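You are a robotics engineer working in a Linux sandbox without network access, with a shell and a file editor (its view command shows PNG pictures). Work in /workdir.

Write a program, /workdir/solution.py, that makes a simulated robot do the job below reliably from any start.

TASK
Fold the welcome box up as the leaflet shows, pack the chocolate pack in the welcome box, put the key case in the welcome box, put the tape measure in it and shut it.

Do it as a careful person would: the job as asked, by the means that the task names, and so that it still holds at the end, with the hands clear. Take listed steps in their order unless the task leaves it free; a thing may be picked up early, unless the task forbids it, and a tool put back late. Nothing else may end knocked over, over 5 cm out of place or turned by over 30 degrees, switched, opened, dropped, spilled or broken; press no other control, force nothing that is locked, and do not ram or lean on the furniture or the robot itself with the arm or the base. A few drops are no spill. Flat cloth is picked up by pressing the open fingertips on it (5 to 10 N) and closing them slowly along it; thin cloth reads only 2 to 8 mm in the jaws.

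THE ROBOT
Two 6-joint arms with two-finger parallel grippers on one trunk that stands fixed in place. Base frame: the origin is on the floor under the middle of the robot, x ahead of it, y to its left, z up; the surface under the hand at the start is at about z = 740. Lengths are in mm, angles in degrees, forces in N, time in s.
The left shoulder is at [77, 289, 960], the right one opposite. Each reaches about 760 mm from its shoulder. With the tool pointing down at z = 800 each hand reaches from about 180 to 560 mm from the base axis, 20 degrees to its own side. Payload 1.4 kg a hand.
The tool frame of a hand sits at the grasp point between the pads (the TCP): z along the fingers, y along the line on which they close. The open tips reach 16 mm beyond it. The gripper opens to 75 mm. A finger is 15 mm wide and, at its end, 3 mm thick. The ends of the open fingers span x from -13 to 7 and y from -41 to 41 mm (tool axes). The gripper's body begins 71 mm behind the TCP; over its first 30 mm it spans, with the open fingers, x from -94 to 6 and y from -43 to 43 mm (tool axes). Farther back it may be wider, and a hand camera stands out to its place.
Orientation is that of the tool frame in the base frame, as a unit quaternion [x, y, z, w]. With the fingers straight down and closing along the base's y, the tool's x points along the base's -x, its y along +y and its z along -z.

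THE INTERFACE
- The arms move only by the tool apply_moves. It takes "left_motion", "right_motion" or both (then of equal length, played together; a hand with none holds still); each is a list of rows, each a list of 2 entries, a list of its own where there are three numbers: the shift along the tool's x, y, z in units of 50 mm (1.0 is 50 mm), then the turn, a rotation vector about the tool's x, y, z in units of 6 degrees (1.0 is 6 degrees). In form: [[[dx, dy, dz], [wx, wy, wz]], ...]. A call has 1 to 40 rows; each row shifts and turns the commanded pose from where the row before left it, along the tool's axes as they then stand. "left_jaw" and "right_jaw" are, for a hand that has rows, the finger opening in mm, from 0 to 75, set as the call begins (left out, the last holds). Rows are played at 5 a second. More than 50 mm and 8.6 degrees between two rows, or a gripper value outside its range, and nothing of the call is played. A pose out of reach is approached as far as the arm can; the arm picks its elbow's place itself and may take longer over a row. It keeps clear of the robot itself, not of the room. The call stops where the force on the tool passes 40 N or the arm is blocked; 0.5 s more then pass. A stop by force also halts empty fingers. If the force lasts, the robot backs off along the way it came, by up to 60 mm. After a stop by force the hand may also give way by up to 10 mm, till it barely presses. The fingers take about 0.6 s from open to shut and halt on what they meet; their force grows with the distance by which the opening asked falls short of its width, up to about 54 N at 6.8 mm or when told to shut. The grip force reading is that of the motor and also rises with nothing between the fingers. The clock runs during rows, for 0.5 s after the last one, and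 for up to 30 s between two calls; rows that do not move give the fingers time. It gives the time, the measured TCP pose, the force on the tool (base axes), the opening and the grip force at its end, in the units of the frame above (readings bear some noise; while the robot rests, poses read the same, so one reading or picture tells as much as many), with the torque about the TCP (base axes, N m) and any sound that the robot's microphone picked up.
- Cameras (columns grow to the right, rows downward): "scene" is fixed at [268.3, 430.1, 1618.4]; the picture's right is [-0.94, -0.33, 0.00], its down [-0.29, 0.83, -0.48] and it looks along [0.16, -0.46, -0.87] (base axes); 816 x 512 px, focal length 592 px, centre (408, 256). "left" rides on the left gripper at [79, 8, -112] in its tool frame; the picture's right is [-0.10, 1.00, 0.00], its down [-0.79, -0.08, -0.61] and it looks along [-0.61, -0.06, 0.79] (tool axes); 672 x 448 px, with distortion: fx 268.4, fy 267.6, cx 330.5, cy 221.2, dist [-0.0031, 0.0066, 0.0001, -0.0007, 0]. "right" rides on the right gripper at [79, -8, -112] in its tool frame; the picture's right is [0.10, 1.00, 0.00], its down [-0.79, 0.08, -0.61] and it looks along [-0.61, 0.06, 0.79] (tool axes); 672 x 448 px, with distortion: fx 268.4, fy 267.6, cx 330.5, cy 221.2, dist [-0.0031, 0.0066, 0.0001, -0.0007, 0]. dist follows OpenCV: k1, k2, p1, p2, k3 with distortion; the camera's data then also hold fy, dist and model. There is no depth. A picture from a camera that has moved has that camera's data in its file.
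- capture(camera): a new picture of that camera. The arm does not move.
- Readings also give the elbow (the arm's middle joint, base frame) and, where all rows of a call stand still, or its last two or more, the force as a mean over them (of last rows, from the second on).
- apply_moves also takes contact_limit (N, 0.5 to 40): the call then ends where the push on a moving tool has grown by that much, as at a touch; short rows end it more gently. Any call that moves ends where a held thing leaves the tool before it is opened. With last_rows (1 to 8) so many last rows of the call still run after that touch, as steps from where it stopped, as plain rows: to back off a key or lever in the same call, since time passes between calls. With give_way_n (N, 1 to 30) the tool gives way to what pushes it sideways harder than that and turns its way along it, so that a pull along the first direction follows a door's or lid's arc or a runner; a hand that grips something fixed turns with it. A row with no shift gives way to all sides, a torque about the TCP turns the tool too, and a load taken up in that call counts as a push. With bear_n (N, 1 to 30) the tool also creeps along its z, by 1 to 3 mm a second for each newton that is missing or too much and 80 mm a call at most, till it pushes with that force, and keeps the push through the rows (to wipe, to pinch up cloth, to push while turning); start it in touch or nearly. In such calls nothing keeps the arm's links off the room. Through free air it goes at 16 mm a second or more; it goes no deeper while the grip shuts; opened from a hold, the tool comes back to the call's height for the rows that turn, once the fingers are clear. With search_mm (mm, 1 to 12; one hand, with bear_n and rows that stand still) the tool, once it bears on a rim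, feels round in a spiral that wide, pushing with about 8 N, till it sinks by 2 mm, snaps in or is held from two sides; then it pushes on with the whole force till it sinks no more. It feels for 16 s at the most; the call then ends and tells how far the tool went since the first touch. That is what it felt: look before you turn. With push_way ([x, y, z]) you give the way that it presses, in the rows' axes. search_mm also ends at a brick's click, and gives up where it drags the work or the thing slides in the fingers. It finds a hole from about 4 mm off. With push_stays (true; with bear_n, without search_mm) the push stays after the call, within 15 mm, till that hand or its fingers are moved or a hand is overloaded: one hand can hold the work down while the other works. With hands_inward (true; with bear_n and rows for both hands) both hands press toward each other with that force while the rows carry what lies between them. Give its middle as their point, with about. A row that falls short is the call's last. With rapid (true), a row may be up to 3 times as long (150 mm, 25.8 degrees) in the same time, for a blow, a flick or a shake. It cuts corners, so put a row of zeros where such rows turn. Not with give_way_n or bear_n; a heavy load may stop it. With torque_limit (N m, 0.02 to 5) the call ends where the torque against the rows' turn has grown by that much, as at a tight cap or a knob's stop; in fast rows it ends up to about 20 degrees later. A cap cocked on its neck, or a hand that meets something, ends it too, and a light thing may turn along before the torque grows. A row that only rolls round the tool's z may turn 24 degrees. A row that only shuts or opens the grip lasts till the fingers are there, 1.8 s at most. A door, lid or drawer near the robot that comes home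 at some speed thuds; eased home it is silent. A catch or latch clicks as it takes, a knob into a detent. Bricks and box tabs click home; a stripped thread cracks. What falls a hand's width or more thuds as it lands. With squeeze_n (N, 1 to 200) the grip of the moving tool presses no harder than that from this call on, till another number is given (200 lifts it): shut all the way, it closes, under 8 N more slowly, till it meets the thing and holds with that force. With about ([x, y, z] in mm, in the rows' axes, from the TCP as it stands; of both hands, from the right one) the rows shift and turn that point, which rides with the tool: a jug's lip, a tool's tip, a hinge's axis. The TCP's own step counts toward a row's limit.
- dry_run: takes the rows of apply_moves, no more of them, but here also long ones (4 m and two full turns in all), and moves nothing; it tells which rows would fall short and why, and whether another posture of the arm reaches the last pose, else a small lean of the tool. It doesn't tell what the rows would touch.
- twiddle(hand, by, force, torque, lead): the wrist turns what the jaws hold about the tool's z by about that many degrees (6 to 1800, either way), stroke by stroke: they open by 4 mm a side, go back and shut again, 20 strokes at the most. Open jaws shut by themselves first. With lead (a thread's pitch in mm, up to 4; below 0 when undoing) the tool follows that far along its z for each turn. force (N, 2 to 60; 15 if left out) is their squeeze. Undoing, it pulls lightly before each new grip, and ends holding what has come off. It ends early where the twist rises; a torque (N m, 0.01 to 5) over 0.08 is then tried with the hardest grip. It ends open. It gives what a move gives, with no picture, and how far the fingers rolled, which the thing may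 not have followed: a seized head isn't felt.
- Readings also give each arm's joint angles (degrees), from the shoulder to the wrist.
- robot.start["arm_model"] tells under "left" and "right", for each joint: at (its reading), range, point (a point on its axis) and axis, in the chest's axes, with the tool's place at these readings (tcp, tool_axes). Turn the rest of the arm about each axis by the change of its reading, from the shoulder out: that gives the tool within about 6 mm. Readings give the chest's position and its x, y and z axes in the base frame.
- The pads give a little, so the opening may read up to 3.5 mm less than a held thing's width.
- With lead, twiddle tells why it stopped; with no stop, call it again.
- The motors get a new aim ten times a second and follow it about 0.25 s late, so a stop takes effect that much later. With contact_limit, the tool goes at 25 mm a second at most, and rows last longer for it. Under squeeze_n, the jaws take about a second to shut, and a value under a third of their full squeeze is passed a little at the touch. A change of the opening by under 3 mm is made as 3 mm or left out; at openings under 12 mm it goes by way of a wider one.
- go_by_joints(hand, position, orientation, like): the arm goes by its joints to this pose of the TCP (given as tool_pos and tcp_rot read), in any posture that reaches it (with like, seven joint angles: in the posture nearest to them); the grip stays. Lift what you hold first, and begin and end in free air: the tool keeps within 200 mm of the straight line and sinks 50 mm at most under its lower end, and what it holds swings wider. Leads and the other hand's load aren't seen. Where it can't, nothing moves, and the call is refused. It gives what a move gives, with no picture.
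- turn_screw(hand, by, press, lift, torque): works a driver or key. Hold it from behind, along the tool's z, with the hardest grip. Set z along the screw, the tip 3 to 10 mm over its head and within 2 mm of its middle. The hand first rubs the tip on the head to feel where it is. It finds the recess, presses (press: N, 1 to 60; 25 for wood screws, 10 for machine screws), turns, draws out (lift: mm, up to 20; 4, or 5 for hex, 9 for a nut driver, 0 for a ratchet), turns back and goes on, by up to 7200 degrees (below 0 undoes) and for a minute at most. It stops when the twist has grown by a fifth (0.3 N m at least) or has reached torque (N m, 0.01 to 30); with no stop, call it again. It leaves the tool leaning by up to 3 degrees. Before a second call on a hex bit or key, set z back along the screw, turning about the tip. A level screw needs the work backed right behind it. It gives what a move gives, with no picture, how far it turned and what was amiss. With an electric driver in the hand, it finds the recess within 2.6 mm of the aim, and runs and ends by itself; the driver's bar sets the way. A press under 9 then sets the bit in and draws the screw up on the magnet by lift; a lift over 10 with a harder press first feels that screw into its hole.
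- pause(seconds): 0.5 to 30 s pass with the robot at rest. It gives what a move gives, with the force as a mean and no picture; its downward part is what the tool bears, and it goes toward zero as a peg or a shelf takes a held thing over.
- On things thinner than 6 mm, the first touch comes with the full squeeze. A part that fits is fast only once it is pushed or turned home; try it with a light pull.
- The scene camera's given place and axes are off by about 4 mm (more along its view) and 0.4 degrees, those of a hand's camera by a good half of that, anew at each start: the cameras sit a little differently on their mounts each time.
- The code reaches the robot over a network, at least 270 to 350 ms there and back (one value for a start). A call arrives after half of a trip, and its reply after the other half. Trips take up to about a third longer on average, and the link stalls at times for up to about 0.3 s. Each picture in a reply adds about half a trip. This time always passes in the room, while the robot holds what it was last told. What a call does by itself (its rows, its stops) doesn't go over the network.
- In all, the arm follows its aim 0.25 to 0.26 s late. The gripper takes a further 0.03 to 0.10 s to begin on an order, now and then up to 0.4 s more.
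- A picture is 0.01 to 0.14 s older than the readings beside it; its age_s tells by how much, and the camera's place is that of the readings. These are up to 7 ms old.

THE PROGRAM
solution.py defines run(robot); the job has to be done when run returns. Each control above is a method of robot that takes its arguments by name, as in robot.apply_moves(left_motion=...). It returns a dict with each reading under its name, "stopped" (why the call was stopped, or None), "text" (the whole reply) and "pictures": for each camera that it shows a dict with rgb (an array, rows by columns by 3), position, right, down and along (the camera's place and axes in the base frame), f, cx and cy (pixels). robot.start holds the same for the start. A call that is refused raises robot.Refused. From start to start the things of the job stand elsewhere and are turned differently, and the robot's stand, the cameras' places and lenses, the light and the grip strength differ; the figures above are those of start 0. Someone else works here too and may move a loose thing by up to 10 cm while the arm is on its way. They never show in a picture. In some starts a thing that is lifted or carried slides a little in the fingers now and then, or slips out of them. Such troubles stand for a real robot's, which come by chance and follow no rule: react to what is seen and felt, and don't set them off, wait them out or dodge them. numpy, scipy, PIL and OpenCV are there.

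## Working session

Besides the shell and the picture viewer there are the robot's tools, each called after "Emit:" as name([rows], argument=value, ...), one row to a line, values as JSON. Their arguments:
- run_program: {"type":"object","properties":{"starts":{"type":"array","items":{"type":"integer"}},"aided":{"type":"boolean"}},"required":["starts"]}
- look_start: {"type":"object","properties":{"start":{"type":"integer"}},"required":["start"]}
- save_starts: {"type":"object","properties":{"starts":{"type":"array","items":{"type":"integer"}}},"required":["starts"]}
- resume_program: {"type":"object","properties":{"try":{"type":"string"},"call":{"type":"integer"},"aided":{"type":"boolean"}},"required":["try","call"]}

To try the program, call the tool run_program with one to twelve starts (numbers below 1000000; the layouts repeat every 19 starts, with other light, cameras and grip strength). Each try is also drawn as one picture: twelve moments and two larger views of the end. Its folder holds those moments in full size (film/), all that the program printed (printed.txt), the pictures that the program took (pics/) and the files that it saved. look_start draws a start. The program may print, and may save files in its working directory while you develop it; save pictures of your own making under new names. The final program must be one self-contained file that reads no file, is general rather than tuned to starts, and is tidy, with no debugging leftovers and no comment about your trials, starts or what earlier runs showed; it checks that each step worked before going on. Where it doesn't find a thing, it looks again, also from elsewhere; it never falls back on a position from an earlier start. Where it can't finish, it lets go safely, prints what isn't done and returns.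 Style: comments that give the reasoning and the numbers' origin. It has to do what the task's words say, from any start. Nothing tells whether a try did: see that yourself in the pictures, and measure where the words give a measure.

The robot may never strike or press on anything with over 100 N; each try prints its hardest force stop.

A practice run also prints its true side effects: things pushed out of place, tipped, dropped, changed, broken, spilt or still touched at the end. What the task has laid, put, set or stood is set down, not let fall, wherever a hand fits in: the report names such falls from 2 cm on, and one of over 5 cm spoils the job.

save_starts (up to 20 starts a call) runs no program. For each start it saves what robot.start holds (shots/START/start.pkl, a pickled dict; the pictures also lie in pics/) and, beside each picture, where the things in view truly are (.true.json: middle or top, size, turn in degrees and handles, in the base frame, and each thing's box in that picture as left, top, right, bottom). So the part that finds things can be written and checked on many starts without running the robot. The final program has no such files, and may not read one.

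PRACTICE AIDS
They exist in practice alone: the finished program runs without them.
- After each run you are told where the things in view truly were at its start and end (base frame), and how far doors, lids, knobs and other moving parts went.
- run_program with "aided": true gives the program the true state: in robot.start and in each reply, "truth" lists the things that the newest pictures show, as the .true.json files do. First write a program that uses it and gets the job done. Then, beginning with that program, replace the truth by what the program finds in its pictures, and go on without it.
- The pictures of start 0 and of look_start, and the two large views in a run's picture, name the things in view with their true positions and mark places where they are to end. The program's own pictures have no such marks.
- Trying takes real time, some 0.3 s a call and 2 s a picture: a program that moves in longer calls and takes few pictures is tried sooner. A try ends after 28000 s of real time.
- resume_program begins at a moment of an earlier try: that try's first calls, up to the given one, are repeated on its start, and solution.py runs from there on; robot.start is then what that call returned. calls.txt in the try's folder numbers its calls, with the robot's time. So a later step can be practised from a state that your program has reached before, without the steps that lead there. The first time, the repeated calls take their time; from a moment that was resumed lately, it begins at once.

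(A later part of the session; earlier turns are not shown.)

View /tmp/a.png

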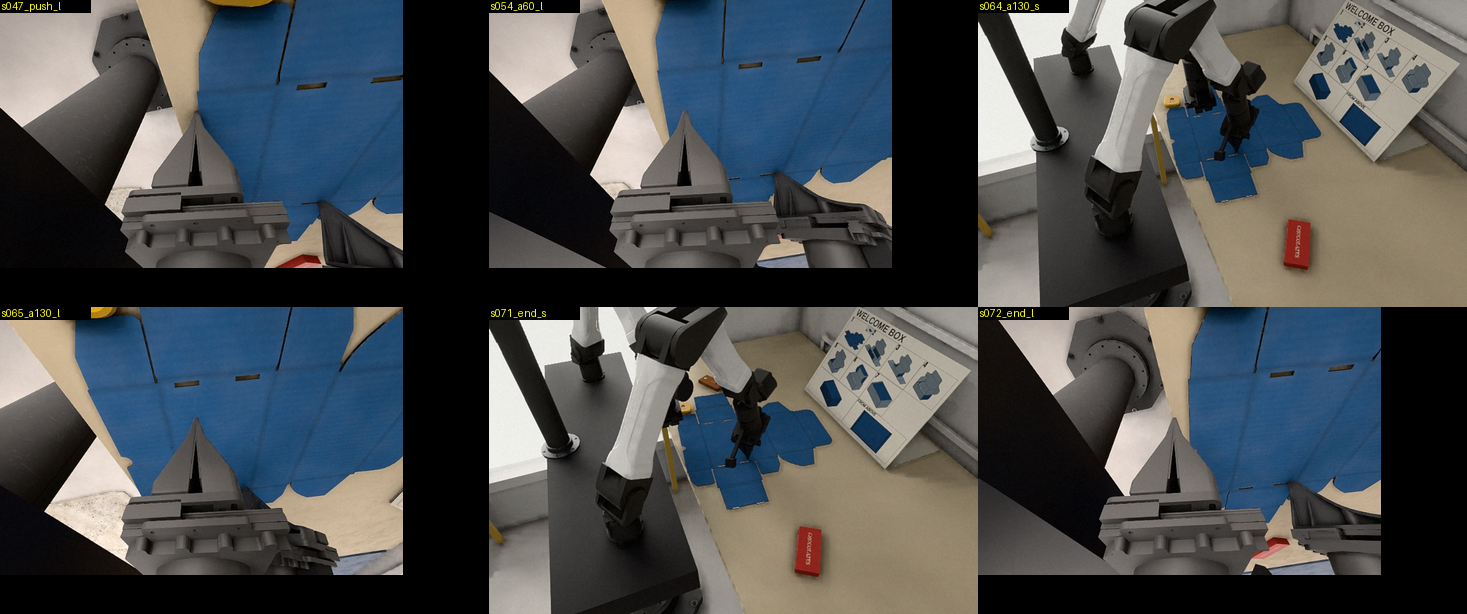

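```bash
cd /workdir; ls; ls dev dev/p runs; wc -l dev/p/*.py dev/*.py; cat dev/p/10_geom.py dev/p/20_arm.py
```

```text
__pycache__
dev
pics
runs
shots
solution.py
start0
dev:
build.sh
dbg.py
e1.py
e2.py
e3.py
e4.py
e5.py
kin.py
last.sh
lib0.py
mont.py
p
rect.py
t1.py
t10.py
t11.py
t12.py
t13.py
t2.py
t3.py
t4.py
t5.py
t6.py
t7.py
t8.py
t9.py
vis0.py

dev/p:
10_geom.py
20_arm.py
30_blank.py
40_vision.py
45_fingers.py
50_rig.py
60_survey.py

runs:
002_start2
003_start17
004_start2
004_start7
005_start6
006_start6
007_start6
008_start6
009_start6
   86 dev/p/10_geom.py
  108 dev/p/20_arm.py
   72 dev/p/30_blank.py
  126 dev/p/40_vision.py
   29 dev/p/45_fingers.py
  167 dev/p/50_rig.py
   48 dev/p/60_survey.py
   52 dev/dbg.py
   19 dev/e1.py
   19 dev/e2.py
   28 dev/e3.py
    9 dev/e4.py
   25 dev/e5.py
   26 dev/kin.py
   35 dev/lib0.py
   12 dev/mont.py
   21 dev/rect.py
   12 dev/t1.py
   11 dev/t10.py
   10 dev/t11.py
   30 dev/t12.py
   16 dev/t13.py
   10 dev/t2.py
   19 dev/t3.py
   17 dev/t4.py
   23 dev/t5.py
   18 dev/t6.py
    7 dev/t7.py
   20 dev/t8.py
   12 dev/t9.py
   42 dev/vis0.py
 1129 total
import cv2
import numpy as np
from scipy import ndimage
from scipy.optimize import least_squares
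from scipy.spatial.transform import Rotation

HANDS = ("left", "right")
SIDE = {"left": 1, "right": -1}
OTHER = {"left": "right", "right": "left"}
TABLE = 740.0   # height of the table; the calibration ties both arms to this plane
CARD = 2.7      # thickness of the card


class GiveUp(Exception):
    """A step could not be done; the text says what is left undone."""


# ---------------------------------------------------------------- poses as 4 x 4 matrices

def pose(position=(0, 0, 0), rotation=None):
    T = np.eye(4)
    T[:3, 3] = position
    if rotation is not None:
        T[:3, :3] = rotation
    return T


def turn(vector):
    """The rotation matrix of a rotation vector in degrees."""
    v = np.radians(np.asarray(vector, float))
    angle = np.sqrt(v @ v)
    if angle < 1e-12:
        return np.eye(3)
    x, y, z = v / angle
    K = np.array([[0, -z, y], [z, 0, -x], [-y, x, 0]])
    return np.eye(3) + np.sin(angle) * K + (1 - np.cos(angle)) * K @ K


def turn_of(R):
    """The rotation vector, in degrees, of a rotation matrix."""
    return np.degrees(cv2.Rodrigues(np.ascontiguousarray(R))[0].ravel()) if np.trace(R) < 2.9 else \
        np.degrees(np.array([R[2, 1] - R[1, 2], R[0, 2] - R[2, 0], R[1, 0] - R[0, 1]]) * (9 - np.trace(R)) / 12)


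def inv(T):
    return pose(-T[:3, :3].T @ T[:3, 3], T[:3, :3].T)


def carry(T, points):
    return np.asarray(points, float) @ T[:3, :3].T + T[:3, 3]


def small(six):
    """A pose from three shifts and a rotation vector."""
    return pose(six[:3], turn(six[3:]))


def gap(A, B):
    """B as seen from A, as three shifts and a rotation vector."""
    D = inv(A) @ B
    return np.r_[D[:3, 3], turn_of(D[:3, :3])]


def between(A, B, t):
    return A @ small(t * gap(A, B))


def unit(v):
    v = np.asarray(v, float)
    return v / np.linalg.norm(v)


def sind(angle):
    return np.sin(np.radians(angle))


def cosd(angle):
    return np.cos(np.radians(angle))


DOWN = np.diag([-1.0, 1.0, -1.0])


def attitude(yaw=0.0, pitch=0.0, roll=0.0):
    """A hand that faces `yaw`, its fingers swung from straight down by `pitch` to its front and `roll` to its left."""
    return turn([0, 0, yaw]) @ turn([roll, 0, 0]) @ turn([0, -pitch, 0]) @ DOWN


# ---------------------------------------------------------------- the arms and their hidden errors

JOINTS = [0, 1, 3, 4, 5, 6]     # the third of the seven listed joints is a fixed dummy
# What a joint lags behind its aim through friction (degrees), as measured in free moves.
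JOINT_LAG = np.array([0.08, 0.40, 0.40, 0.28, 0.24, 0.22])
# Spread of an arm's hidden errors: joint zeros, mount of the arm, mount of the hand, sag per N m.
ARM_SPREAD = np.r_[[1.2, 2.5, 2.5, 2.5, 1.5, 2.5], [5] * 3, [0.7] * 3, [2] * 3, [0.5] * 3, [0.01, 0.15, 0.2, 0.6, 0.6, 0.6]]
ARM_STATES = len(ARM_SPREAD)


class Arm:
    """Kinematics of one arm. `errors` turn what the motors read into where the hand truly is."""

    def __init__(self, model, chest):
        self.zero = np.array(model["at"])[JOINTS]
        self.limits = np.array(model["range"])[JOINTS]
        self.points = carry(chest, np.array(model["point"])[JOINTS])
        self.axes = np.array([unit(chest[:3, :3] @ a) for a in np.array(model["axis"])[JOINTS]])
        self.tool = chest @ pose(model["tcp"], Rotation.from_matrix(np.array(model["tool_axes"]).T).as_matrix())

    def forward(self, q):
        """The tool's pose and each joint's point and axis."""
        R, t, points, axes = np.eye(3), np.zeros(3), [], []
        for point, axis, angle in zip(self.points, self.axes, q - self.zero):
            points.append(R @ point + t)
            axes.append(R @ axis)
            step = turn(axis * angle)
            t, R = t + R @ (point - step @ point), R @ step
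        return pose(t, R) @ self.tool, np.array(points), np.array(axes)

    def inverse(self, T, q):
        """Joint angles for a pose, starting from q, and their distance from the nearest stop (below 0: out of reach)."""
        q = np.array(q, float)
        for _ in range(40):
            now, points, axes = self.forward(q)
            miss = np.r_[T[:3, 3] - now[:3, 3], 200 * np.radians(turn_of(T[:3, :3] @ now[:3, :3].T))]
            if miss @ miss < 4e-4:
                return q, min((q - self.limits[:, 0]).min(), (self.limits[:, 1] - q).min())
            J = np.vstack([np.cross(axes, now[:3, 3] - points).T, 200 * axes.T])
            step = np.degrees(np.linalg.solve(J.T @ J + 4 * np.eye(6), J.T @ miss))
            q += step * min(1, 20 / abs(step).max())
        return q, -99.0

    def weight(self, q):
        """Rough torque of the arm's own weight at each joint (N m), from guessed link masses."""
        T, p, axes = self.forward(q)
        masses = np.array([0, 1.4, 1.0, 0.45, 0.4, 0.7])
        middles = np.array([p[0], (p[1] + p[2]) / 2, (p[2] + p[3]) / 2, p[4], p[5], 0.8 * p[5] + 0.2 * T[:3, 3]])
        levers = np.array([masses[i:] @ (middles[i:] - p[i]) for i in range(6)])
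        return (np.cross(levers, [0, 0, -9.81e-3]) * axes).sum(1)

    def mount(self, errors):
        return pose(self.points[0]) @ small(errors[6:12]) @ pose(-self.points[0])

    def true_pose(self, q, errors, weight=None):
        weight = self.weight(q) if weight is None else weight
        return self.mount(errors) @ self.forward(q + errors[:6] + errors[18:] * weight)[0] @ small(errors[12:18])

    def aim(self, T, q, errors):
        """The motor angles that truly bring the hand to T, and their distance from the stops."""
        bent, reach = self.inverse(inv(self.mount(errors)) @ T @ inv(small(errors[12:18])), q + errors[:6])
        q = bent - errors[:6]
        q = q - errors[18:] * self.weight(q)
        return q, -99.0 if reach == -99.0 else min((q - self.limits[:, 0]).min(), (self.limits[:, 1] - q).min())


class Belief:
    """A Kalman filter over both arms' hidden errors, the scene camera's error and the box's place."""

    PART = {"left": slice(0, ARM_STATES), "right": slice(ARM_STATES, 2 * ARM_STATES),
            "scene": slice(2 * ARM_STATES, 2 * ARM_STATES + 6), "box": slice(2 * ARM_STATES + 6, 2 * ARM_STATES + 9)}

    def __init__(self):
        spread = np.r_[ARM_SPREAD, ARM_SPREAD, [4, 4, 6, 0.4, 0.4, 0.4], [30, 30, 10]]
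        self.mean = np.zeros(len(spread))
        self.cov = np.diag(spread ** 2)

    def box(self, mean=None):
        """The box's frame: origin on the table under the middle of its floor, x to its back wall, y to its left."""
        x, y, yaw = (self.mean if mean is None else mean)[self.PART["box"]]
        return pose([x, y, TABLE], turn([0, 0, yaw]))

    def box_moved(self, shift, angle, to=None):
        """Forget the box's place by so many mm and degrees; `to` is where it is thought to be now."""
        part = self.PART["box"]
        self.cov[part, part] += np.diag([shift, shift, angle]) ** 2.0
        if to is not None:
            self.mean[part] = to

    def linear(self, predict, parts):
        """A predicted pose and how it changes with the states of the named parts."""
        T = predict(self.mean)
        H = np.zeros((6, len(self.mean)))
        for part in parts:
            for i in range(self.PART[part].start, self.PART[part].stop):
                nudged = self.mean.copy()
                nudged[i] += 0.05
                H[:, i] = gap(T, predict(nudged)) / 0.05
        return T, H

    def learn(self, H, prior, change, posterior):
        """Take over a fit that moved a predicted pose by `change` and shrank its covariance to `posterior`."""
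        gain = self.cov @ H.T @ np.linalg.inv(prior)
        self.mean = self.mean + gain @ change
        self.cov = self.cov - gain @ (prior - posterior) @ gain.T
        self.cov = (self.cov + self.cov.T) / 2
```

```bash
cd /workdir; cat dev/p/30_blank.py dev/p/50_rig.py dev/p/60_survey.py dev/dbg.py dev/build.sh dev/last.sh dev/e5.py
```

```text
# ---------------------------------------------------------------- the box's panels

# Each panel of the blank: its parent, a point and the direction of its crease (turning about it folds the panel up),
# and its outline, all in the box's frame with the blank flat. Measured from rectified pictures and fitted to 0.3 mm.
# An outline point marked True begins a cut edge that shows against the table.
def _left_panels():
    return {
        "front ear": ("front", (0, 100), (1, 0), [(-62.5, 100, False), (-62.5, 154.7, True), (-110, 154.7, True),
                                                  (-122.7, 131, True), (-125.9, 100, False)]),
        "back ear": ("back", (0, 100), (1, 0), [(125.9, 100, True), (122.7, 131, True), (110, 154.7, True),
                                                (62.5, 154.7, False), (62.5, 100, False)]),
        "outer": ("floor", (0, 103), (1, 0), [(60, 103, False), (60, 157, True), (60, 172.5, False), (-60, 172.5, True),
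                                              (-60, 157, False), (-60, 103, False)]),
        "top": ("outer", (0, 172.5), (1, 0), [(56, 172.5, False), (56, 179.2, False), (-56, 179.2, False),
                                              (-56, 172.5, False)]),
        "inner": ("top", (0, 179.2), (1, 0), [(55.6, 179.2, True), (53, 245.5, True), (42, 245.5, False), (20, 245.5, True),
                                              (-20, 245.5, False), (-42, 245.5, True), (-53, 245.5, True),
                                              (-55.6, 179.2, False)]),
        "wing": ("lid", (0, 92.5), (1, 0), [(235.3, 92.5, True), (214.4, 152.1, True), (177.4, 152.1, True),
                                            (166, 143.4, True), (155, 134.6, True), (140.2, 119, True), (132.5, 104, False),
                                            (131, 92.5, False)]),
    }


PANELS = {
    "floor": (None, None, None, [(59.3, -103, False), (59.3, 103, False), (-59.3, 103, False), (-59.3, -103, False)]),
    "front": ("floor", (-59.3, 0), (0, 1), [(-59.3, -100, False), (-59.3, 100, False), (-127.5, 100, True), (-127.5, 11, False),
                                            (-118, 5, False), (-118, -5, False), (-127.5, -11, True), (-127.5, -100, False)]),
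    "back": ("floor", (59.3, 0), (0, -1), [(127.8, -100, False), (127.8, 100, False), (59.3, 100, False), (59.3, -100, False)]),
    "lid": ("back", (127.8, 0), (0, -1), [(241.5, -92.5, False), (241.5, 92.5, False), (127.8, 92.5, False),
                                          (127.8, -92.5, False)]),
    "tuck": ("lid", (241.5, 0), (0, -1), [(241.5, -87.6, True), (282.4, -87.6, True), (291, -86, True), (298, -81.4, True),
                                          (302.7, -74.4, True), (304.5, -66, True), (304.5, 66, True), (302.7, 74.4, True),
                                          (298, 81.4, True), (291, 86, True), (282.4, 87.6, True), (241.5, 87.6, False)]),
}
for _name, (_parent, _point, _axis, _line) in _left_panels().items():
    _own = _parent in ("outer", "top")
    PANELS["left " + _name] = ("left " * _own + _parent, _point, _axis, _line)
    # Mirrored and run through backwards, so that every outline goes anticlockwise.
    PANELS["right " + _name] = ("right " * _own + _parent, (0, -_point[1]), (-1, 0),
                                [(x, -y, _line[i - 1][2]) for i, (x, y, _) in reversed(list(enumerate(_line)))])


def panel_poses(angles):
    """Where each panel lies in the box's frame when the creases stand at `angles` (degrees, 0 if not named)."""
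    poses = {}
    for name, (parent, point, axis, _) in PANELS.items():
        if parent is None:
            poses[name] = np.eye(4)
        else:
            hinge = np.array([*point, CARD / 2])
            R = turn(np.array([*axis, 0.0]) * angles.get(name, 0.0))
            poses[name] = poses[parent] @ pose(hinge - R @ hinge, R)
    return poses


def edge_points(names, step=5.0, every=False):
    """Points on the panels' cut edges (on all edges with `every`), the outward direction at each and its panel."""
    points, outward, owners = [], [], []
    for name in names:
        line = PANELS[name][3]
        for a, b in zip(line, line[1:] + line[:1]):
            if a[2] or every:
                along = np.array([b[0] - a[0], b[1] - a[1], 0.0])
                count = max(1, int(np.linalg.norm(along) / step))
                for t in (np.arange(count) + 0.5) / count:
                    points.append(np.array([a[0], a[1], CARD]) + t * along)
                    outward.append(unit([along[1], -along[0], 0]))
                    owners.append(name)
    return np.array(points), np.array(outward), np.array(owners)


# ---------------------------------------------------------------- moving the hands by their true poses

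TIP = np.array([-0.5, 0.0, 15.5])   # the middle of the shut fingertips' end, in the tool frame
ROW_TIME = 0.2


def tip_at(point, rotation, on_tool=TIP):
    """The tool pose that puts a point of the tool on `point`."""
    return pose(np.asarray(point, float) - rotation @ on_tool, rotation)


class Rig:
    """Both arms and the cameras. Poses are true ones; the hidden errors and the joints' friction are made up for."""

    def __init__(self, robot):
        self.robot, self.reply = robot, robot.start
        axes = Rotation.from_matrix(np.array(self.reply["chest axes"]).T).as_matrix()
        self.arms = {h: Arm(self.reply["arm_model"][h], pose(self.reply["chest position"], axes)) for h in HANDS}
        self.belief = Belief()
        self.camera = dict(CAMERA_MOUNT)
        self.wanted, self.lead, self.command, self.goal = {}, {}, {}, {}
        for hand in HANDS:
            self.take_over(hand)

    def errors(self, hand, mean=None):
        return (self.belief.mean if mean is None else mean)[Belief.PART[hand]]

    def read_pose(self, hand):
        return pose(self.reply[hand + "_tool_pos"], Rotation.from_quat(self.reply[hand + "_tcp_rot"]).as_matrix())

    def joints(self, hand, read=None):
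        """Motor angles, from the tool's pose because that reads finer than the angles do."""
        listed = np.array(self.reply[hand + "_joint angles"])[JOINTS]
        return self.arms[hand].inverse(self.read_pose(hand) if read is None else read, listed)[0]

    def where(self, hand):
        return self.arms[hand].true_pose(self.joints(hand), self.errors(hand))

    def force(self, hand):
        return np.array(self.reply[hand + "_force"], float)

    def width(self, hand):
        return self.reply[hand + "_grip_width"]

    def take_over(self, hand):
        """Rows are steps from the commanded pose, which no reading tells: set it to where the hand is."""
        try:
            self.reply = self.robot.go_by_joints(hand=hand, position=list(self.reply[hand + "_tool_pos"]),
                                                 orientation=list(self.reply[hand + "_tcp_rot"]),
                                                 like=list(self.reply[hand + "_joint angles"]))
        except self.robot.Refused:
            pass
        self.rest(hand)

    def rest(self, hand):
        self.command[hand], self.wanted[hand] = self.read_pose(hand), self.joints(hand)
        self.lead[hand], self.goal[hand] = np.zeros(6), self.where(hand)

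    def reach(self, hand, poses):
        """The least distance of any joint from its stop over these poses (degrees; below 0: out of reach)."""
        q, least = self.wanted[hand], np.inf
        for T in poses:
            q, room = self.arms[hand].aim(T, q, self.errors(hand))
            least = min(least, room)
            if room < 0:
                break
        return least

    def _row(self, hand, q):
        """The row that takes the command to motor angles q plus the lead that friction needs."""
        aim = self.arms[hand].forward(q + self.lead[hand])[0]
        step = gap(self.command[hand], aim)
        self.command[hand], self.wanted[hand] = aim, q
        return [(step[:3] / 50).tolist(), (step[3:] / 6).tolist()]

    def _send(self, rows, jaws, options):
        count = max(len(r) for r in rows.values())
        for first in range(0, count, 40):
            call = {h + "_motion": r[first:first + 40] for h, r in rows.items()}
            call.update({h + "_jaw": float(w) for h, w in jaws.items()})
            self.reply = self.robot.apply_moves(**call, **options)
            if "out of reach" in self.reply["text"]:
                for hand in rows:
                    self.rest(hand)
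                raise GiveUp("an arm fell short of its pose")
            if self.reply["stopped"]:
                for hand in rows:
                    self.rest(hand)
                return False
        return True

    def move(self, paths, speed=120.0, jaws=None, wait=0, **options):
        """Take each hand through its poses (lists of equal length, passed together) at `speed` mm/s.

        Gives False if the call was stopped."""
        jaws = jaws or {}
        paths = {h: [self.goal[h]] + (list(p) if isinstance(p, list) else [p]) for h, p in paths.items()}
        dense = {h: [] for h in paths}
        for leg in range(1, max([len(p) for p in paths.values()], default=0)):
            gaps = [gap(p[leg - 1], p[leg]) for p in paths.values()]
            # A turn counts as 3 mm a degree, and a row may turn 8.6 degrees at most, the lead included.
            count = max(max(np.linalg.norm(g[:3]), 3 * np.linalg.norm(g[3:])) / (speed * ROW_TIME) for g in gaps)
            count = int(np.ceil(max(count, max(np.linalg.norm(g[3:]) for g in gaps) / 6.5, 1e-6)))
            for hand, path in paths.items():
                dense[hand] += [between(path[leg - 1], path[leg], (i + 1) / count) for i in range(count)]
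        angles = {}
        for hand, poses in dense.items():
            q, angles[hand] = self.wanted[hand], []
            for T in poses:
                q, room = self.arms[hand].aim(T, q, self.errors(hand))
                if room < 0.5:
                    raise GiveUp(f"the {hand} hand cannot reach {np.round(T[:3, 3])} (joints {np.round(q)})")
                angles[hand].append(q)
        rows = {}
        for hand, qs in angles.items():
            rows[hand] = []
            for q in qs:
                self.lead[hand] = np.clip(self.lead[hand] + 3 * (q - self.wanted[hand]), -JOINT_LAG, JOINT_LAG)
                rows[hand].append(self._row(hand, q))
            self.goal[hand] = paths[hand][-1]
        still = [[0.0] * 3, [0.0] * 3]
        count = max([len(r) for r in rows.values()], default=0) + wait
        rows = {h: (rows.get(h, []) + [still] * count)[:count] for h in {*rows, *jaws}}
        return self._send(rows, jaws, options)

    def settle(self, *hands, within=0.8):
        """Nudge free hands until the readings put them on their goals."""
        for _ in range(3):
            off = [h for h in hands if np.linalg.norm(gap(self.goal[h], self.where(h))[:3]) > within]
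            if not off:
                return
            rows = {}
            for hand in off:
                q = self.arms[hand].aim(self.goal[hand], self.wanted[hand], self.errors(hand))[0]
                miss, lead = q - self.joints(hand), self.lead[hand]
                # A joint that must turn back first has to cross its friction band.
                back = (miss * lead < 0) & (abs(miss) > 0.08)
                self.lead[hand] = np.clip(np.where(back, 0.7 * np.sign(miss) * JOINT_LAG, lead + 0.8 * miss), -1.5, 1.5)
                rows[hand] = [self._row(hand, q)]
            self._send(rows, {}, {})

    def look(self, name):
        return Picture(name, self.robot.capture(camera=name)["pictures"][name])

    def viewpoint(self, picture):
        """A function from the filter's state to the true pose of the camera that took a picture."""
        if picture.name == "scene":
            return lambda mean: picture.given @ small(mean[Belief.PART["scene"]])
        hand, arm = picture.name, self.arms[picture.name]
        q = self.joints(hand, picture.given @ inv(CAMERA_MOUNT[hand]))
        weight = arm.weight(q)
        return lambda mean: arm.true_pose(q, self.errors(hand, mean), weight) @ self.camera[hand]

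    def sight_blank(self, picture, panels=PANELS):
        """Learn from the edges of panels that lie flat. Gives the number of edge points that fit."""
        camera = self.viewpoint(picture)
        T, H = self.belief.linear(lambda mean: inv(self.belief.box(mean)) @ camera(mean), [picture.name, "box"])
        # Play in the joints shifts a hand's camera by about 0.7 mm and 0.15 degrees from picture to picture.
        play = [0.01] * 6 if picture.name == "scene" else [0.7] * 3 + [0.15] * 3
        prior = H @ self.belief.cov @ H.T + np.diag(play) ** 2
        change, cov, count = fit_flat_edges(picture, T, prior, *edge_points(panels)[:2])
        if count >= 25:
            self.belief.learn(H, prior, change, cov)
        self.last_fit = change
        return count


# ---------------------------------------------------------------- finding the blank and calibrating on it

PARK = {h: tip_at([270, 400 * SIDE[h], 930], attitude(-20 * SIDE[h])) for h in HANDS}


def view_of(target, rotation, height):
    """The tool pose from which the hand's camera sees `target` above the fingers, the tips `height` over the table."""
    line = rotation @ unit([-0.33, 0, 0.95])
    lens = rotation @ (np.array([79.0, 0, -112]) - TIP)
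    rise = TABLE + height + lens[2] - target[2]
    return tip_at(np.asarray(target) + line * rise / line[2] - lens, rotation)


def calibrate(rig, hand):
    """Picture the blank from postures like those of the work, to learn this arm's hidden errors."""
    side = SIDE[hand]
    views = [((30, 20), 170, -45, 0, 0), ((20, 60), 110, -10, 0, -30), ((0, 60), 90, -95, 5, 0), ((-40, -40), 80, -60, 10, 25),
             ((60, -60), 90, -40, 25, -20), ((80, 80), 70, -20, 25, 0), ((-30, 130), 60, -70, -10, -15), ((0, 130), 70, 15, 5, -40)]
    for number, ((u, v), height, yaw, pitch, roll) in enumerate(views):
        target = carry(rig.belief.box(), [u, side * v, 0])
        for extra in (0, 10, 20, 30):
            T = view_of(target, attitude(side * yaw, pitch + extra, side * roll), height)
            if rig.reach(hand, [between(rig.goal[hand], T, t) for t in (0.3, 0.6, 1)]) > 5:
                break
        else:
            continue
        rig.move({hand: T}, 160, jaws={hand: 0 if number else 75}, wait=2)
        picture = rig.look(hand)
        if number == 0:
            shift = fit_fingers(picture)
            log(hand, 'camera shift', shift)
            if shift is not None:
                rig.camera[hand] = pose(shift) @ CAMERA_MOUNT[hand]
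        count = rig.sight_blank(picture)
        log(hand, number, extra, count, rig.last_fit, rig.belief.mean[-3:])
    rig.move({hand: PARK[hand]}, 180)


def survey(rig):
    rig.move(dict(PARK), 180)
    picture = rig.look("scene")
    place, worth = find_blank(picture, picture.given)
    rig.belief.box_moved(0, 0, place)
    log(place, worth, rig.sight_blank(picture), rig.belief.mean[-3:])
    for hand in HANDS:
        calibrate(rig, hand)


import pickle, base64, time, traceback
np.set_printoptions(precision=1, suppress=True, linewidth=200)
_LOG = open('log.txt', 'w')
def log(*a):
    print(*a, file=_LOG); _LOG.flush()
class Counting:
    def __init__(s, robot, n=0):
        s._r, s.n, s.start, s.Refused, s.truth, s.calls = robot, n, robot.start, robot.Refused, robot.start.get('truth'), []
    def __getattr__(s, name):
        f = getattr(s._r, name)
        def call(**kw):
            s.n += 1
            r = f(**kw)
            s.truth = r.get('truth') or s.truth
            if r.get('stopped'): log('   #%d STOPPED' % s.n, r['stopped'])
            ex = [l for l in r['text'].split('\n') if not l.startswith(('time_s', 'left_', 'right_', 'left joints', 'right joints', 'chest', 'taken', 'truth', 'stopped'))]
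            if ex and name != 'capture': log('   #%d' % s.n, ex)
            return r
        return call
_ABB = {'front wall': 'F', 'back wall': 'B', 'lid': 'lid', 'tuck flap': 'tuck'}
for _s in ('left', 'right'):
    for _a, _b in (('front ear', 'fe'), ('back ear', 'be'), ('outer wall', 'o'), ('wall top', 't'), ('inner wall', 'i'), ('lid wing', 'w')): _ABB[_s + ' ' + _a] = _s[0].upper() + _b
def truth(rig):
    tr = rig.robot.truth or []
    d = {_ABB[t['name'][12:]]: round(t['now']) for t in tr if 'now' in t}
    b = [t for t in tr if t['name'] == 'welcome box']
    return ' '.join('%s=%d' % (k, d[k]) for k in _ABB.values() if k in d and d[k] != 0) + (' box %s %s tilt %s' % (b[0]['centre'], b[0]['yaw'] + 90, b[0].get('tilt')) if b else '')
def state(rig, label='', hands=HANDS):
    B = inv(rig.belief.box()); s = ''
    for h in hands:
        w = carry(B @ rig.where(h), TIP); g = carry(B @ rig.goal[h], TIP)
        s += ' %s %s d%s F%s' % (h[0].upper(), w, w - g, np.round(B[:3, :3] @ rig.force(h)).astype(int))
    log('#%d %s%s | %s' % (rig.robot.n, label, s, truth(rig)))
def snap(rig, label, *cams):
    for c in cams or ('scene',):
        r = rig.robot.capture(camera=c)['pictures'][c]
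        cv2.imwrite('s%03d_%s_%s.png' % (rig.robot.n, label, c[0]), r['rgb'][..., ::-1])
    state(rig, label)
def checkpoint(rig, name, extra=None):
    d = {k: v for k, v in rig.__dict__.items() if k not in ('robot', 'reply', 'arms', 'belief')}
    d['reply'] = {k: v for k, v in rig.reply.items() if k not in ('pictures', 'truth')}
    pickle.dump(dict(d=d, arms={h: a.__dict__ for h, a in rig.arms.items()}, belief=rig.belief.__dict__, n=rig.robot.n, extra=extra), open('ck_%s.pkl' % name, 'wb'))
    log('== checkpoint', name, 'call', rig.robot.n, 't', rig.reply['time_s'])
def restore(robot):
    c = pickle.loads(base64.b64decode(CKPT)); rig = Rig.__new__(Rig); rig.__dict__.update(c['d'])
    rig.robot = Counting(robot, c['n']); rig.arms = {}
    for h, a in c['arms'].items():
        rig.arms[h] = Arm.__new__(Arm); rig.arms[h].__dict__.update(a)
    rig.belief = Belief(); rig.belief.__dict__.update(c['belief']); rig.extra = c['extra']
    return rig
#!/bin/bash
# build.sh experiment.py [checkpoint.pkl]
cd /workdir
cat dev/p/*.py dev/dbg.py $1 > solution.py
if [ -n "$2" ]; then echo "CKPT='$(base64 -w0 $2)'" >> solution.py; python3 -c "import pickle;print('resume at call',pickle.load(open('$2','rb'))['n'])"; fi
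python3 -m py_compile solution.py
#!/bin/bash
# last.sh [cols scale [pattern]] : log and pictures of the newest run
cd /workdir; d=$(ls -td runs/*/ | head -1); echo $d $(date +%H:%M)
grep -v "^\(left\|right\) [0-9]" $d/log.txt | cut -c1-220; tail -n 5 $d/printed.txt
f=$(ls $d/s[0-9]*${3}*.png 2>/dev/null); [ -n "$f" ] && python3 dev/mont.py /tmp/a.png ${1:-3} ${2:-0.7} $f
def run(robot):
    rig=restore(robot)
    B=rig.belief.box()
    Rr=attitude(50,20); 
    rig.move({'right':B@tip_at([45,-85,30],Rr)},150)
    rig.move({'right':B@tip_at([45,-85,-14],Rr)},60); state(rig,'hold')
    R=attitude(-90,0,5)
    corner=np.array([-0.5,3,15.5])
    def at(u,z,R=R): return B@tip_at([u,75,z],R,corner)
    rig.move({'left':[at(-134,60),at(-134,10)]},150); rig.settle('left'); 
    rig.move({'left':at(-134,-1)},30); 
    rig.move({'left':at(-112,-1)},30); snap(rig,'push','left')
    def arc(a): return at(-59.3-68*cosd(a)+15*max(0,1-a/50),68*sind(a)-1-np.clip(a-30,0,30)/2)
    for a in (5,10,20,30,45,60):
        rig.move({'left':arc(a)},30); state(rig,'a%d'%a,['left'])
    snap(rig,'a60','left')
    rig.move({'left':[at(-137,40)]},60); state(rig,'rel',['left'])
    rig.move({'left':[at(-137,10)]},60); 
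    for top in (90,110,130,150):
        rig.move({'left':[arc(a) for a in range(45 if top==90 else 60,top+1,5)]},60); state(rig,'a%d'%top,['left'])
        if top==130: snap(rig,'a%d'%top,'scene','left')
        rig.move({'left':[arc(a) for a in range(top,55,-10)]+[at(-137,35)]},60); state(rig,'rel',['left'])
        rig.reply=rig.robot.pause(seconds=10); state(rig,'pause',['left'])
    snap(rig,'end','scene','left')
    rig.reply=rig.robot.pause(seconds=30); state(rig,'pause',['left'])
```

```bash
cd /workdir; cat dev/p/40_vision.py dev/p/45_fingers.py; ls runs/006_start6 runs/009_start6; cat shots/6/pics/*scene*.true.json 2>/dev/null | head -c 5000; ls shots/6 shots/6/pics
```

```text
# ---------------------------------------------------------------- pictures

# The hand cameras' nominal mounts in the tool frame (shift and rotation vector, from the pictures' data).
CAMERA_MOUNT = {"left": small([79.3, 7.9, -112.7, -28.43, -31.38, 91.74]),
                "right": small([79.6, -7.7, -111.9, -30.55, -27.76, 81.08])}
# Straight stretches of an open finger's outline as its own camera sees it (tool frame; mean fit over 38 pictures).
FINGER_OUTLINE = [((5.2, 40.5, 15.8), (5.2, 45.4, -10.6)), ((5.2, 45.2, -10.6), (5.2, 60.6, -47.2)),
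                  ((-9.2, 37.5, 11.8), (-32.1, 37.5, -22.2)), ((5.2, 38.0, 15.1), (5.2, 40.0, 15.1))]


class Picture:
    """A picture with its lens. Points go in and out in the camera's frame (x right, y down, z along)."""

    def __init__(self, name, data):
        self.name = name
        self.rgb = cv2.GaussianBlur(np.asarray(data["rgb"], np.float32), (0, 0), 0.7)
        axes = Rotation.from_matrix(np.c_[data["right"], data["down"], data["along"]]).as_matrix()
        self.given = pose(data["position"], axes)
        self.focal = np.array([data["f"], data.get("fy", data["f"])])
        self.centre = np.array([data["cx"], data["cy"]]) - 0.5     # to the middles of the pixels
        self.lens = data.get("dist", [0] * 5)
        self.bright = self.rgb.sum(2) + 30
        self.tint = self.rgb[..., 2] - self.rgb[..., 0]            # blue less red: high on the card, low on the table
        self.blue = self.tint / self.bright

    def _distort(self, xy):
        k1, k2, p1, p2, _ = self.lens
        x, y = xy[..., 0], xy[..., 1]
        r2 = np.minimum(x * x + y * y, 4)
        radial = 1 + k1 * r2 + k2 * r2 * r2
        return np.stack([x * radial + 2 * p1 * x * y + p2 * (r2 + 2 * x * x),
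                         y * radial + p1 * (r2 + 2 * y * y) + 2 * p2 * x * y], -1)

    def pixels(self, points):
        return self.centre + self.focal * self._distort(points[..., :2] / np.maximum(points[..., 2:], 1e-3))

    def rays(self, pixels):
        seen = (np.asarray(pixels, float) - self.centre) / self.focal
        xy = seen
        for _ in range(4):
            xy = xy + seen - self._distort(xy)
        return np.concatenate([xy, np.ones_like(xy[..., :1])], -1)

    def sample(self, layer, pixels):
        pixels = np.clip(pixels, -9, 9999).astype(np.float32)
        return cv2.remap(layer, pixels[..., 0], pixels[..., 1], cv2.INTER_LINEAR, borderValue=(np.nan,) * 3)

    def from_above(self, camera, layer, height, xs, ys):
        """A layer of the picture drawn on the level plane at `height`, one row for each x and one column for each y."""
        grid = np.stack(np.broadcast_arrays(xs[:, None], ys[None, :], height), -1)
        return self.sample(layer, self.pixels(carry(inv(camera), grid)))


def find_card_edges(picture, at, across, reach):
    """Along each line through `at`, the offset in pixels of the sharpest step from blue card to table, or NaN."""
    offsets = np.arange(-reach - 4, reach + 4.1, 0.5)
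    lines = at[:, None] + offsets[None, :, None] * across[:, None]
    tint, blue, bright = (picture.sample(layer, lines) for layer in (picture.tint, picture.blue, picture.bright))
    fits = (blue[:, 2:-14] > 0.12) & (blue[:, 16:] < 0.03) & (bright[:, 16:] > 1.1 * bright[:, 2:-14])
    step = np.nan_to_num(np.where(fits, tint[:, 7:-9] - tint[:, 9:-7], 0))
    best, rows = step.argmax(1), np.arange(len(step))
    k = np.clip(best, 1, step.shape[1] - 2)
    before, peak, after = step[rows, k - 1], step[rows, k], step[rows, k + 1]
    fine = np.clip((before - after) / (2 * (before - 2 * peak + after) - 1e-9), -0.5, 0.5)
    return np.where((peak > 5) & (best == k), offsets[8:-8][k] + 0.5 * fine, np.nan)


def fit_flat_edges(picture, predicted, prior, points, outward):
    """Fit the camera's pose in the box's frame to edge points of the card.

    Gives the change from the predicted pose, its covariance and the number of points that fit."""
    whiten = np.linalg.inv(np.linalg.cholesky(prior))
    along = np.cross([0, 0, 1], outward)
    change, cov = np.zeros(6), prior

    def pixels(change, places):
        return picture.pixels(carry(inv(predicted @ small(change)), places))

    doubt = np.sqrt(np.diag(prior)[:3].max()) + 5 * np.sqrt(np.diag(prior)[3:].max())
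    for reach in [r for r in (45, 25, 12) if r < 4 * doubt + 9] + [6, 3, 3]:
        at = pixels(change, points)
        tangent = pixels(change, points + along) - at
        across = tangent[:, ::-1] * [1, -1] / (np.linalg.norm(tangent, axis=1, keepdims=True) + 1e-9)
        across *= np.sign(((pixels(change, points + outward) - at) * across).sum(1))[:, None]
        found = find_card_edges(picture, at, across, reach)
        good = np.isfinite(found)
        if good.sum() < 12:
            return np.zeros(6), prior, 0
        goal = (at * across).sum(1)[good] + found[good]

        def misses(change):
            return (pixels(change, points[good]) * across[good]).sum(1) - goal

        # Iteratively reweighted least squares; neighbouring points err alike, so each counts as 1.2 px of noise.
        for _ in range(5):
            miss = misses(change)
            J = np.stack([misses(change + 0.01 * e) - miss for e in np.eye(6)], 1) / 0.01
            weight = 1 / (1 + (miss / max(0.5, reach / 4, 1.5 * np.median(abs(miss)))) ** 2) / max(1.2, reach / 3) ** 2
            cov = np.linalg.inv(J.T @ (weight[:, None] * J) + whiten.T @ whiten)
            change = change - cov @ (J.T @ (weight * miss) + whiten.T @ whiten @ change)
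    return change, cov, int((abs(misses(change)) < 1.0).sum())


def find_blank(picture, camera):
    """The flat blank's place (x, y, yaw) in a scene picture, by matching its shape at every turn, and the match's worth."""
    cell = 4.0
    xs, ys = np.arange(-250, 1100, cell), np.arange(-800, 800, cell)
    blue = picture.from_above(camera, picture.blue, TABLE + CARD, xs, ys)
    bright = picture.from_above(camera, picture.bright, TABLE + CARD, xs, ys)
    # Card counts for, bare table against; the grey arms and what is out of view say nothing.
    evidence = np.where(blue > 0.15, 1.0, np.where((blue < -0.025) & (bright > 150), -1.0, 0.0)).astype(np.float32)
    half = 86
    best = (-np.inf, None)
    for yaw in range(-180, 180, 3):
        shape = np.zeros((2 * half + 1,) * 2, np.uint8)
        for _, _, _, line in PANELS.values():
            corners = np.array([p[:2] for p in line]) @ turn([0, 0, yaw])[:2, :2].T
            cv2.fillPoly(shape, [np.round(corners[:, ::-1] / cell + half).astype(np.int32)], 1)
        rim = cv2.dilate(shape, np.ones((9, 9))) - shape
        score = cv2.matchTemplate(evidence, shape.astype(np.float32) - rim, cv2.TM_CCORR) / shape.sum()
        row, column = np.unravel_index(score.argmax(), score.shape)
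        if score[row, column] > best[0]:
            best = (score[row, column], np.array([xs[row + half], ys[column + half], yaw], float))
    return best[1], best[0]


def fit_fingers(picture):
    """How far a hand's camera sits from its nominal mount, from the outline of its open fingers; None if unclear."""
    mount = CAMERA_MOUNT[picture.name]
    ends = np.array([np.array([a, b]) * [1, side, 1] for a, b in FINGER_OUTLINE for side in (1, -1)])
    shares = np.linspace(0.15, 0.85, 8)[:, None, None]
    points = (ends[:, 0] + shares * (ends[:, 1] - ends[:, 0])).reshape(-1, 3)
    ahead = (ends[:, 0] + (shares + 0.05) * (ends[:, 1] - ends[:, 0])).reshape(-1, 3)

    def pixels(shift, places=points):
        return picture.pixels(carry(inv(pose(shift) @ mount), places))

    tangent = pixels(np.zeros(3), ahead) - pixels(np.zeros(3))
    across = tangent[:, ::-1] * [1, -1] / np.linalg.norm(tangent, axis=1, keepdims=True)
    offsets = np.arange(-32, 32.1, 0.25)
    colours = picture.sample(picture.rgb, pixels(np.zeros(3))[:, None] + offsets[None, :, None] * across[:, None])
    sharp = np.linalg.norm(np.gradient(colours, axis=1), axis=2)
    sharp /= sharp.max(1, keepdims=True) + 2
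    # Search the mount's tolerance for the shift that lays the most outline on sharp edges: coarse, then fine.
    shift, rows = np.zeros(3), np.arange(len(points))
    for step in (1.0, 0.25, 0.06):
        grid = np.stack(np.meshgrid(*[np.arange(-7, 8) * step] * 3), -1).reshape(-1, 3)
        base = ((pixels(shift) - pixels(np.zeros(3))) * across).sum(1)
        J = np.stack([((pixels(shift + e) - pixels(shift)) * across).sum(1) for e in np.eye(3)])
        index = np.clip(np.round((base + grid @ J + 32) * 4).astype(int), 0, len(offsets) - 1)
        score = ndimage.gaussian_filter1d(sharp, 4 * step + 1, axis=1)[rows, index].mean(1)
        shift = shift + grid[score.argmax()]
    return shift if score.max() > 0.45 else None
runs/006_start6:
calls.txt
ck_cal.pkl
film
film.png
log.txt
pics
printed.txt
s046_down_s.png
s047_down_l.png
s049_push_l.png
s052_a20_s.png
s053_a20_l.png
s057_a90_s.png
s058_a90_l.png
s061_rel_s.png
s062_rel_l.png
solution.py

runs/009_start6:
calls.txt
film
film.png
log.txt
pics
printed.txt
s047_push_l.png
s054_a60_l.png
s064_a130_s.png
s065_a130_l.png
s071_end_s.png
s072_end_l.png
solution.py
{"time_s": 0.0, "things": [{"name": "welcome box", "centre": [368.0, -5.0, 741.0], "size": [206.0, 118.0, 3.0], "yaw": -96.0, "tilt": 0, "foot_top_z": [740.0, 743.0], "box": [348, 185, 443, 273]}, {"name": "chocolate pack", "centre": [411.0, -416.0, 748.0], "size": [110.0, 50.0, 16.0], "yaw": -123.0, "tilt": 0, "foot_top_z": [740.0, 756.0], "box": [510, 365, 555, 450]}, {"name": "welcome box inside", "top": [372.0, -6.0, 743.0], "size": [162.0, 91.0], "yaw": -96.0}, {"name": "key case", "centre": [436.0, 300.0, 748.0], "size": [95.0, 48.0, 16.0], "yaw": 118.0, "tilt": 0, "foot_top_z": [740.0, 756.0], "box": [349, 115, 383, 142]}, {"name": "tape measure", "centre":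 [299.0, 187.0, 748.0], "size": [52.0, 52.0, 16.0], "yaw": -18.0, "tilt": 0, "foot_top_z": [740.0, 756.0], "box": [310, 160, 338, 181]}, {"name": "welcome box right outer wall", "centre": [353.0, -142.0, 741.0], "moves": "turns", "axis": [-0.99, 0.11, 0.0], "pivot": [357.0, -108.0, 741.0], "now": -0.0, "shut_open": [90.0, 0.0], "box": [373, 258, 457, 304]}, {"name": "welcome box right front ear", "centre": [263.0, -121.0, 741.0], "handles": [[265.0, -142.0, 741.0]], "moves": "turns", "axis": [-0.99, 0.11, 0.0], "pivot": [264.0, -94.0, 741.0], "now": -0.0, "shut_open": [90.0, 0.0], "box": [332, 271, 378, 302]}, {"name": "welcome box left front ear", "centre": [290.0, 130.0, 741.0], "handles": [[297.0, 150.0, 741.0]], "moves": "turns", "axis": [0.99, -0.11, 0.0], "pivot": [285.0, 104.0, 741.0], "now": -0.0, "shut_open": [90.0, 0.0], "box": [311, 180, 347, 202]}, {"name": "welcome box right wall top", "centre": [349.0, -180.0, 741.0], "moves": "turns", "axis": [-0.99, 0.11, 0.0], "pivot": [350.0, -176.0, 741.0], "now": 0.0, "shut_open": [90.0, 0.0], "box": [385, 288, 456, 306]}, {"name": "welcome box left outer wall", "centre": [383.0, 132.0, 741.0], "moves": "turns", "axis": [0.99, -0.11, 0.0], "pivot": [380.0, 98.0, 741.0], "now": -0.0, "shut_open": [90.0, 0.0], "box": [340, 164, 410, 195]}, {"name": "welcome box front wall", "centre": [276.0, 5.0, 741.0], "moves": "turns", "axis": [0.11, 0.99, 0.0], "pivot": [310.0, 1.0, 741.0], "now": 0.0, "shut_open": [90.0, 0.0], "box": [311, 196, 372, 280]}, {"name": "welcome box left wall top", "centre": [387.0, 170.0, 741.0], "moves": "turns", "axis": [0.99, -0.11, 0.0], "pivot": [387.0, 166.0, 741.0], "now": 0.0, "shut_open": [90.0, 0.0], "box": [342, 163, 399, 173]}, {"name": "welcome box right inner wall", "centre": [345.0, -217.0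, 741.0], "handles": [[342.0, -243.0, 741.0]], "moves": "turns", "axis": [-0.99, 0.11, 0.0], "pivot": [349.0, -183.0, 741.0], "now": 0.0, "shut_open": [90.0, 0.0], "box": [386, 291, 468, 340]}, {"name": "welcome box left inner wall", "centre": [391.0, 207.0, 741.0], "handles": [[394.0, 233.0, 741.0]], "moves": "turns", "axis": [0.99, -0.11, 0.0], "pivot": [388.0, 173.0, 741.0], "now": 0.0, "shut_open": [90.0, 0.0], "box": [337, 144, 383, 171]}, {"name": "welcome box right back ear", "centre": [446.0, -141.0, 741.0], "handles": [[440.0, -161.0, 741.0]], "moves": "turns", "axis": [-0.99, 0.11, 0.0], "pivot": [451.0, -115.0, 741.0], "now": 0.0, "shut_open": [90.0, 0.0], "box": [444, 249, 486, 280]}, {"name": "welcome box back wall", "centre": [461.0, -15.0, 741.0], "moves": "turns", "axis": [-0.11, -0.99, 0.0], "pivot": [427.0, -12.0, 741.0], "now": -0.0, "shut_open": [90.0, 0.0], "box": [410, 179, 482, 258]}]}shots/6:
pics
start.pkl

shots/6/pics:
000_left.json
000_left.png
000_left.true.json
000_right.json
000_right.png
000_right.true.json
000_scene.json
000_scene.png
000_scene.true.json
```

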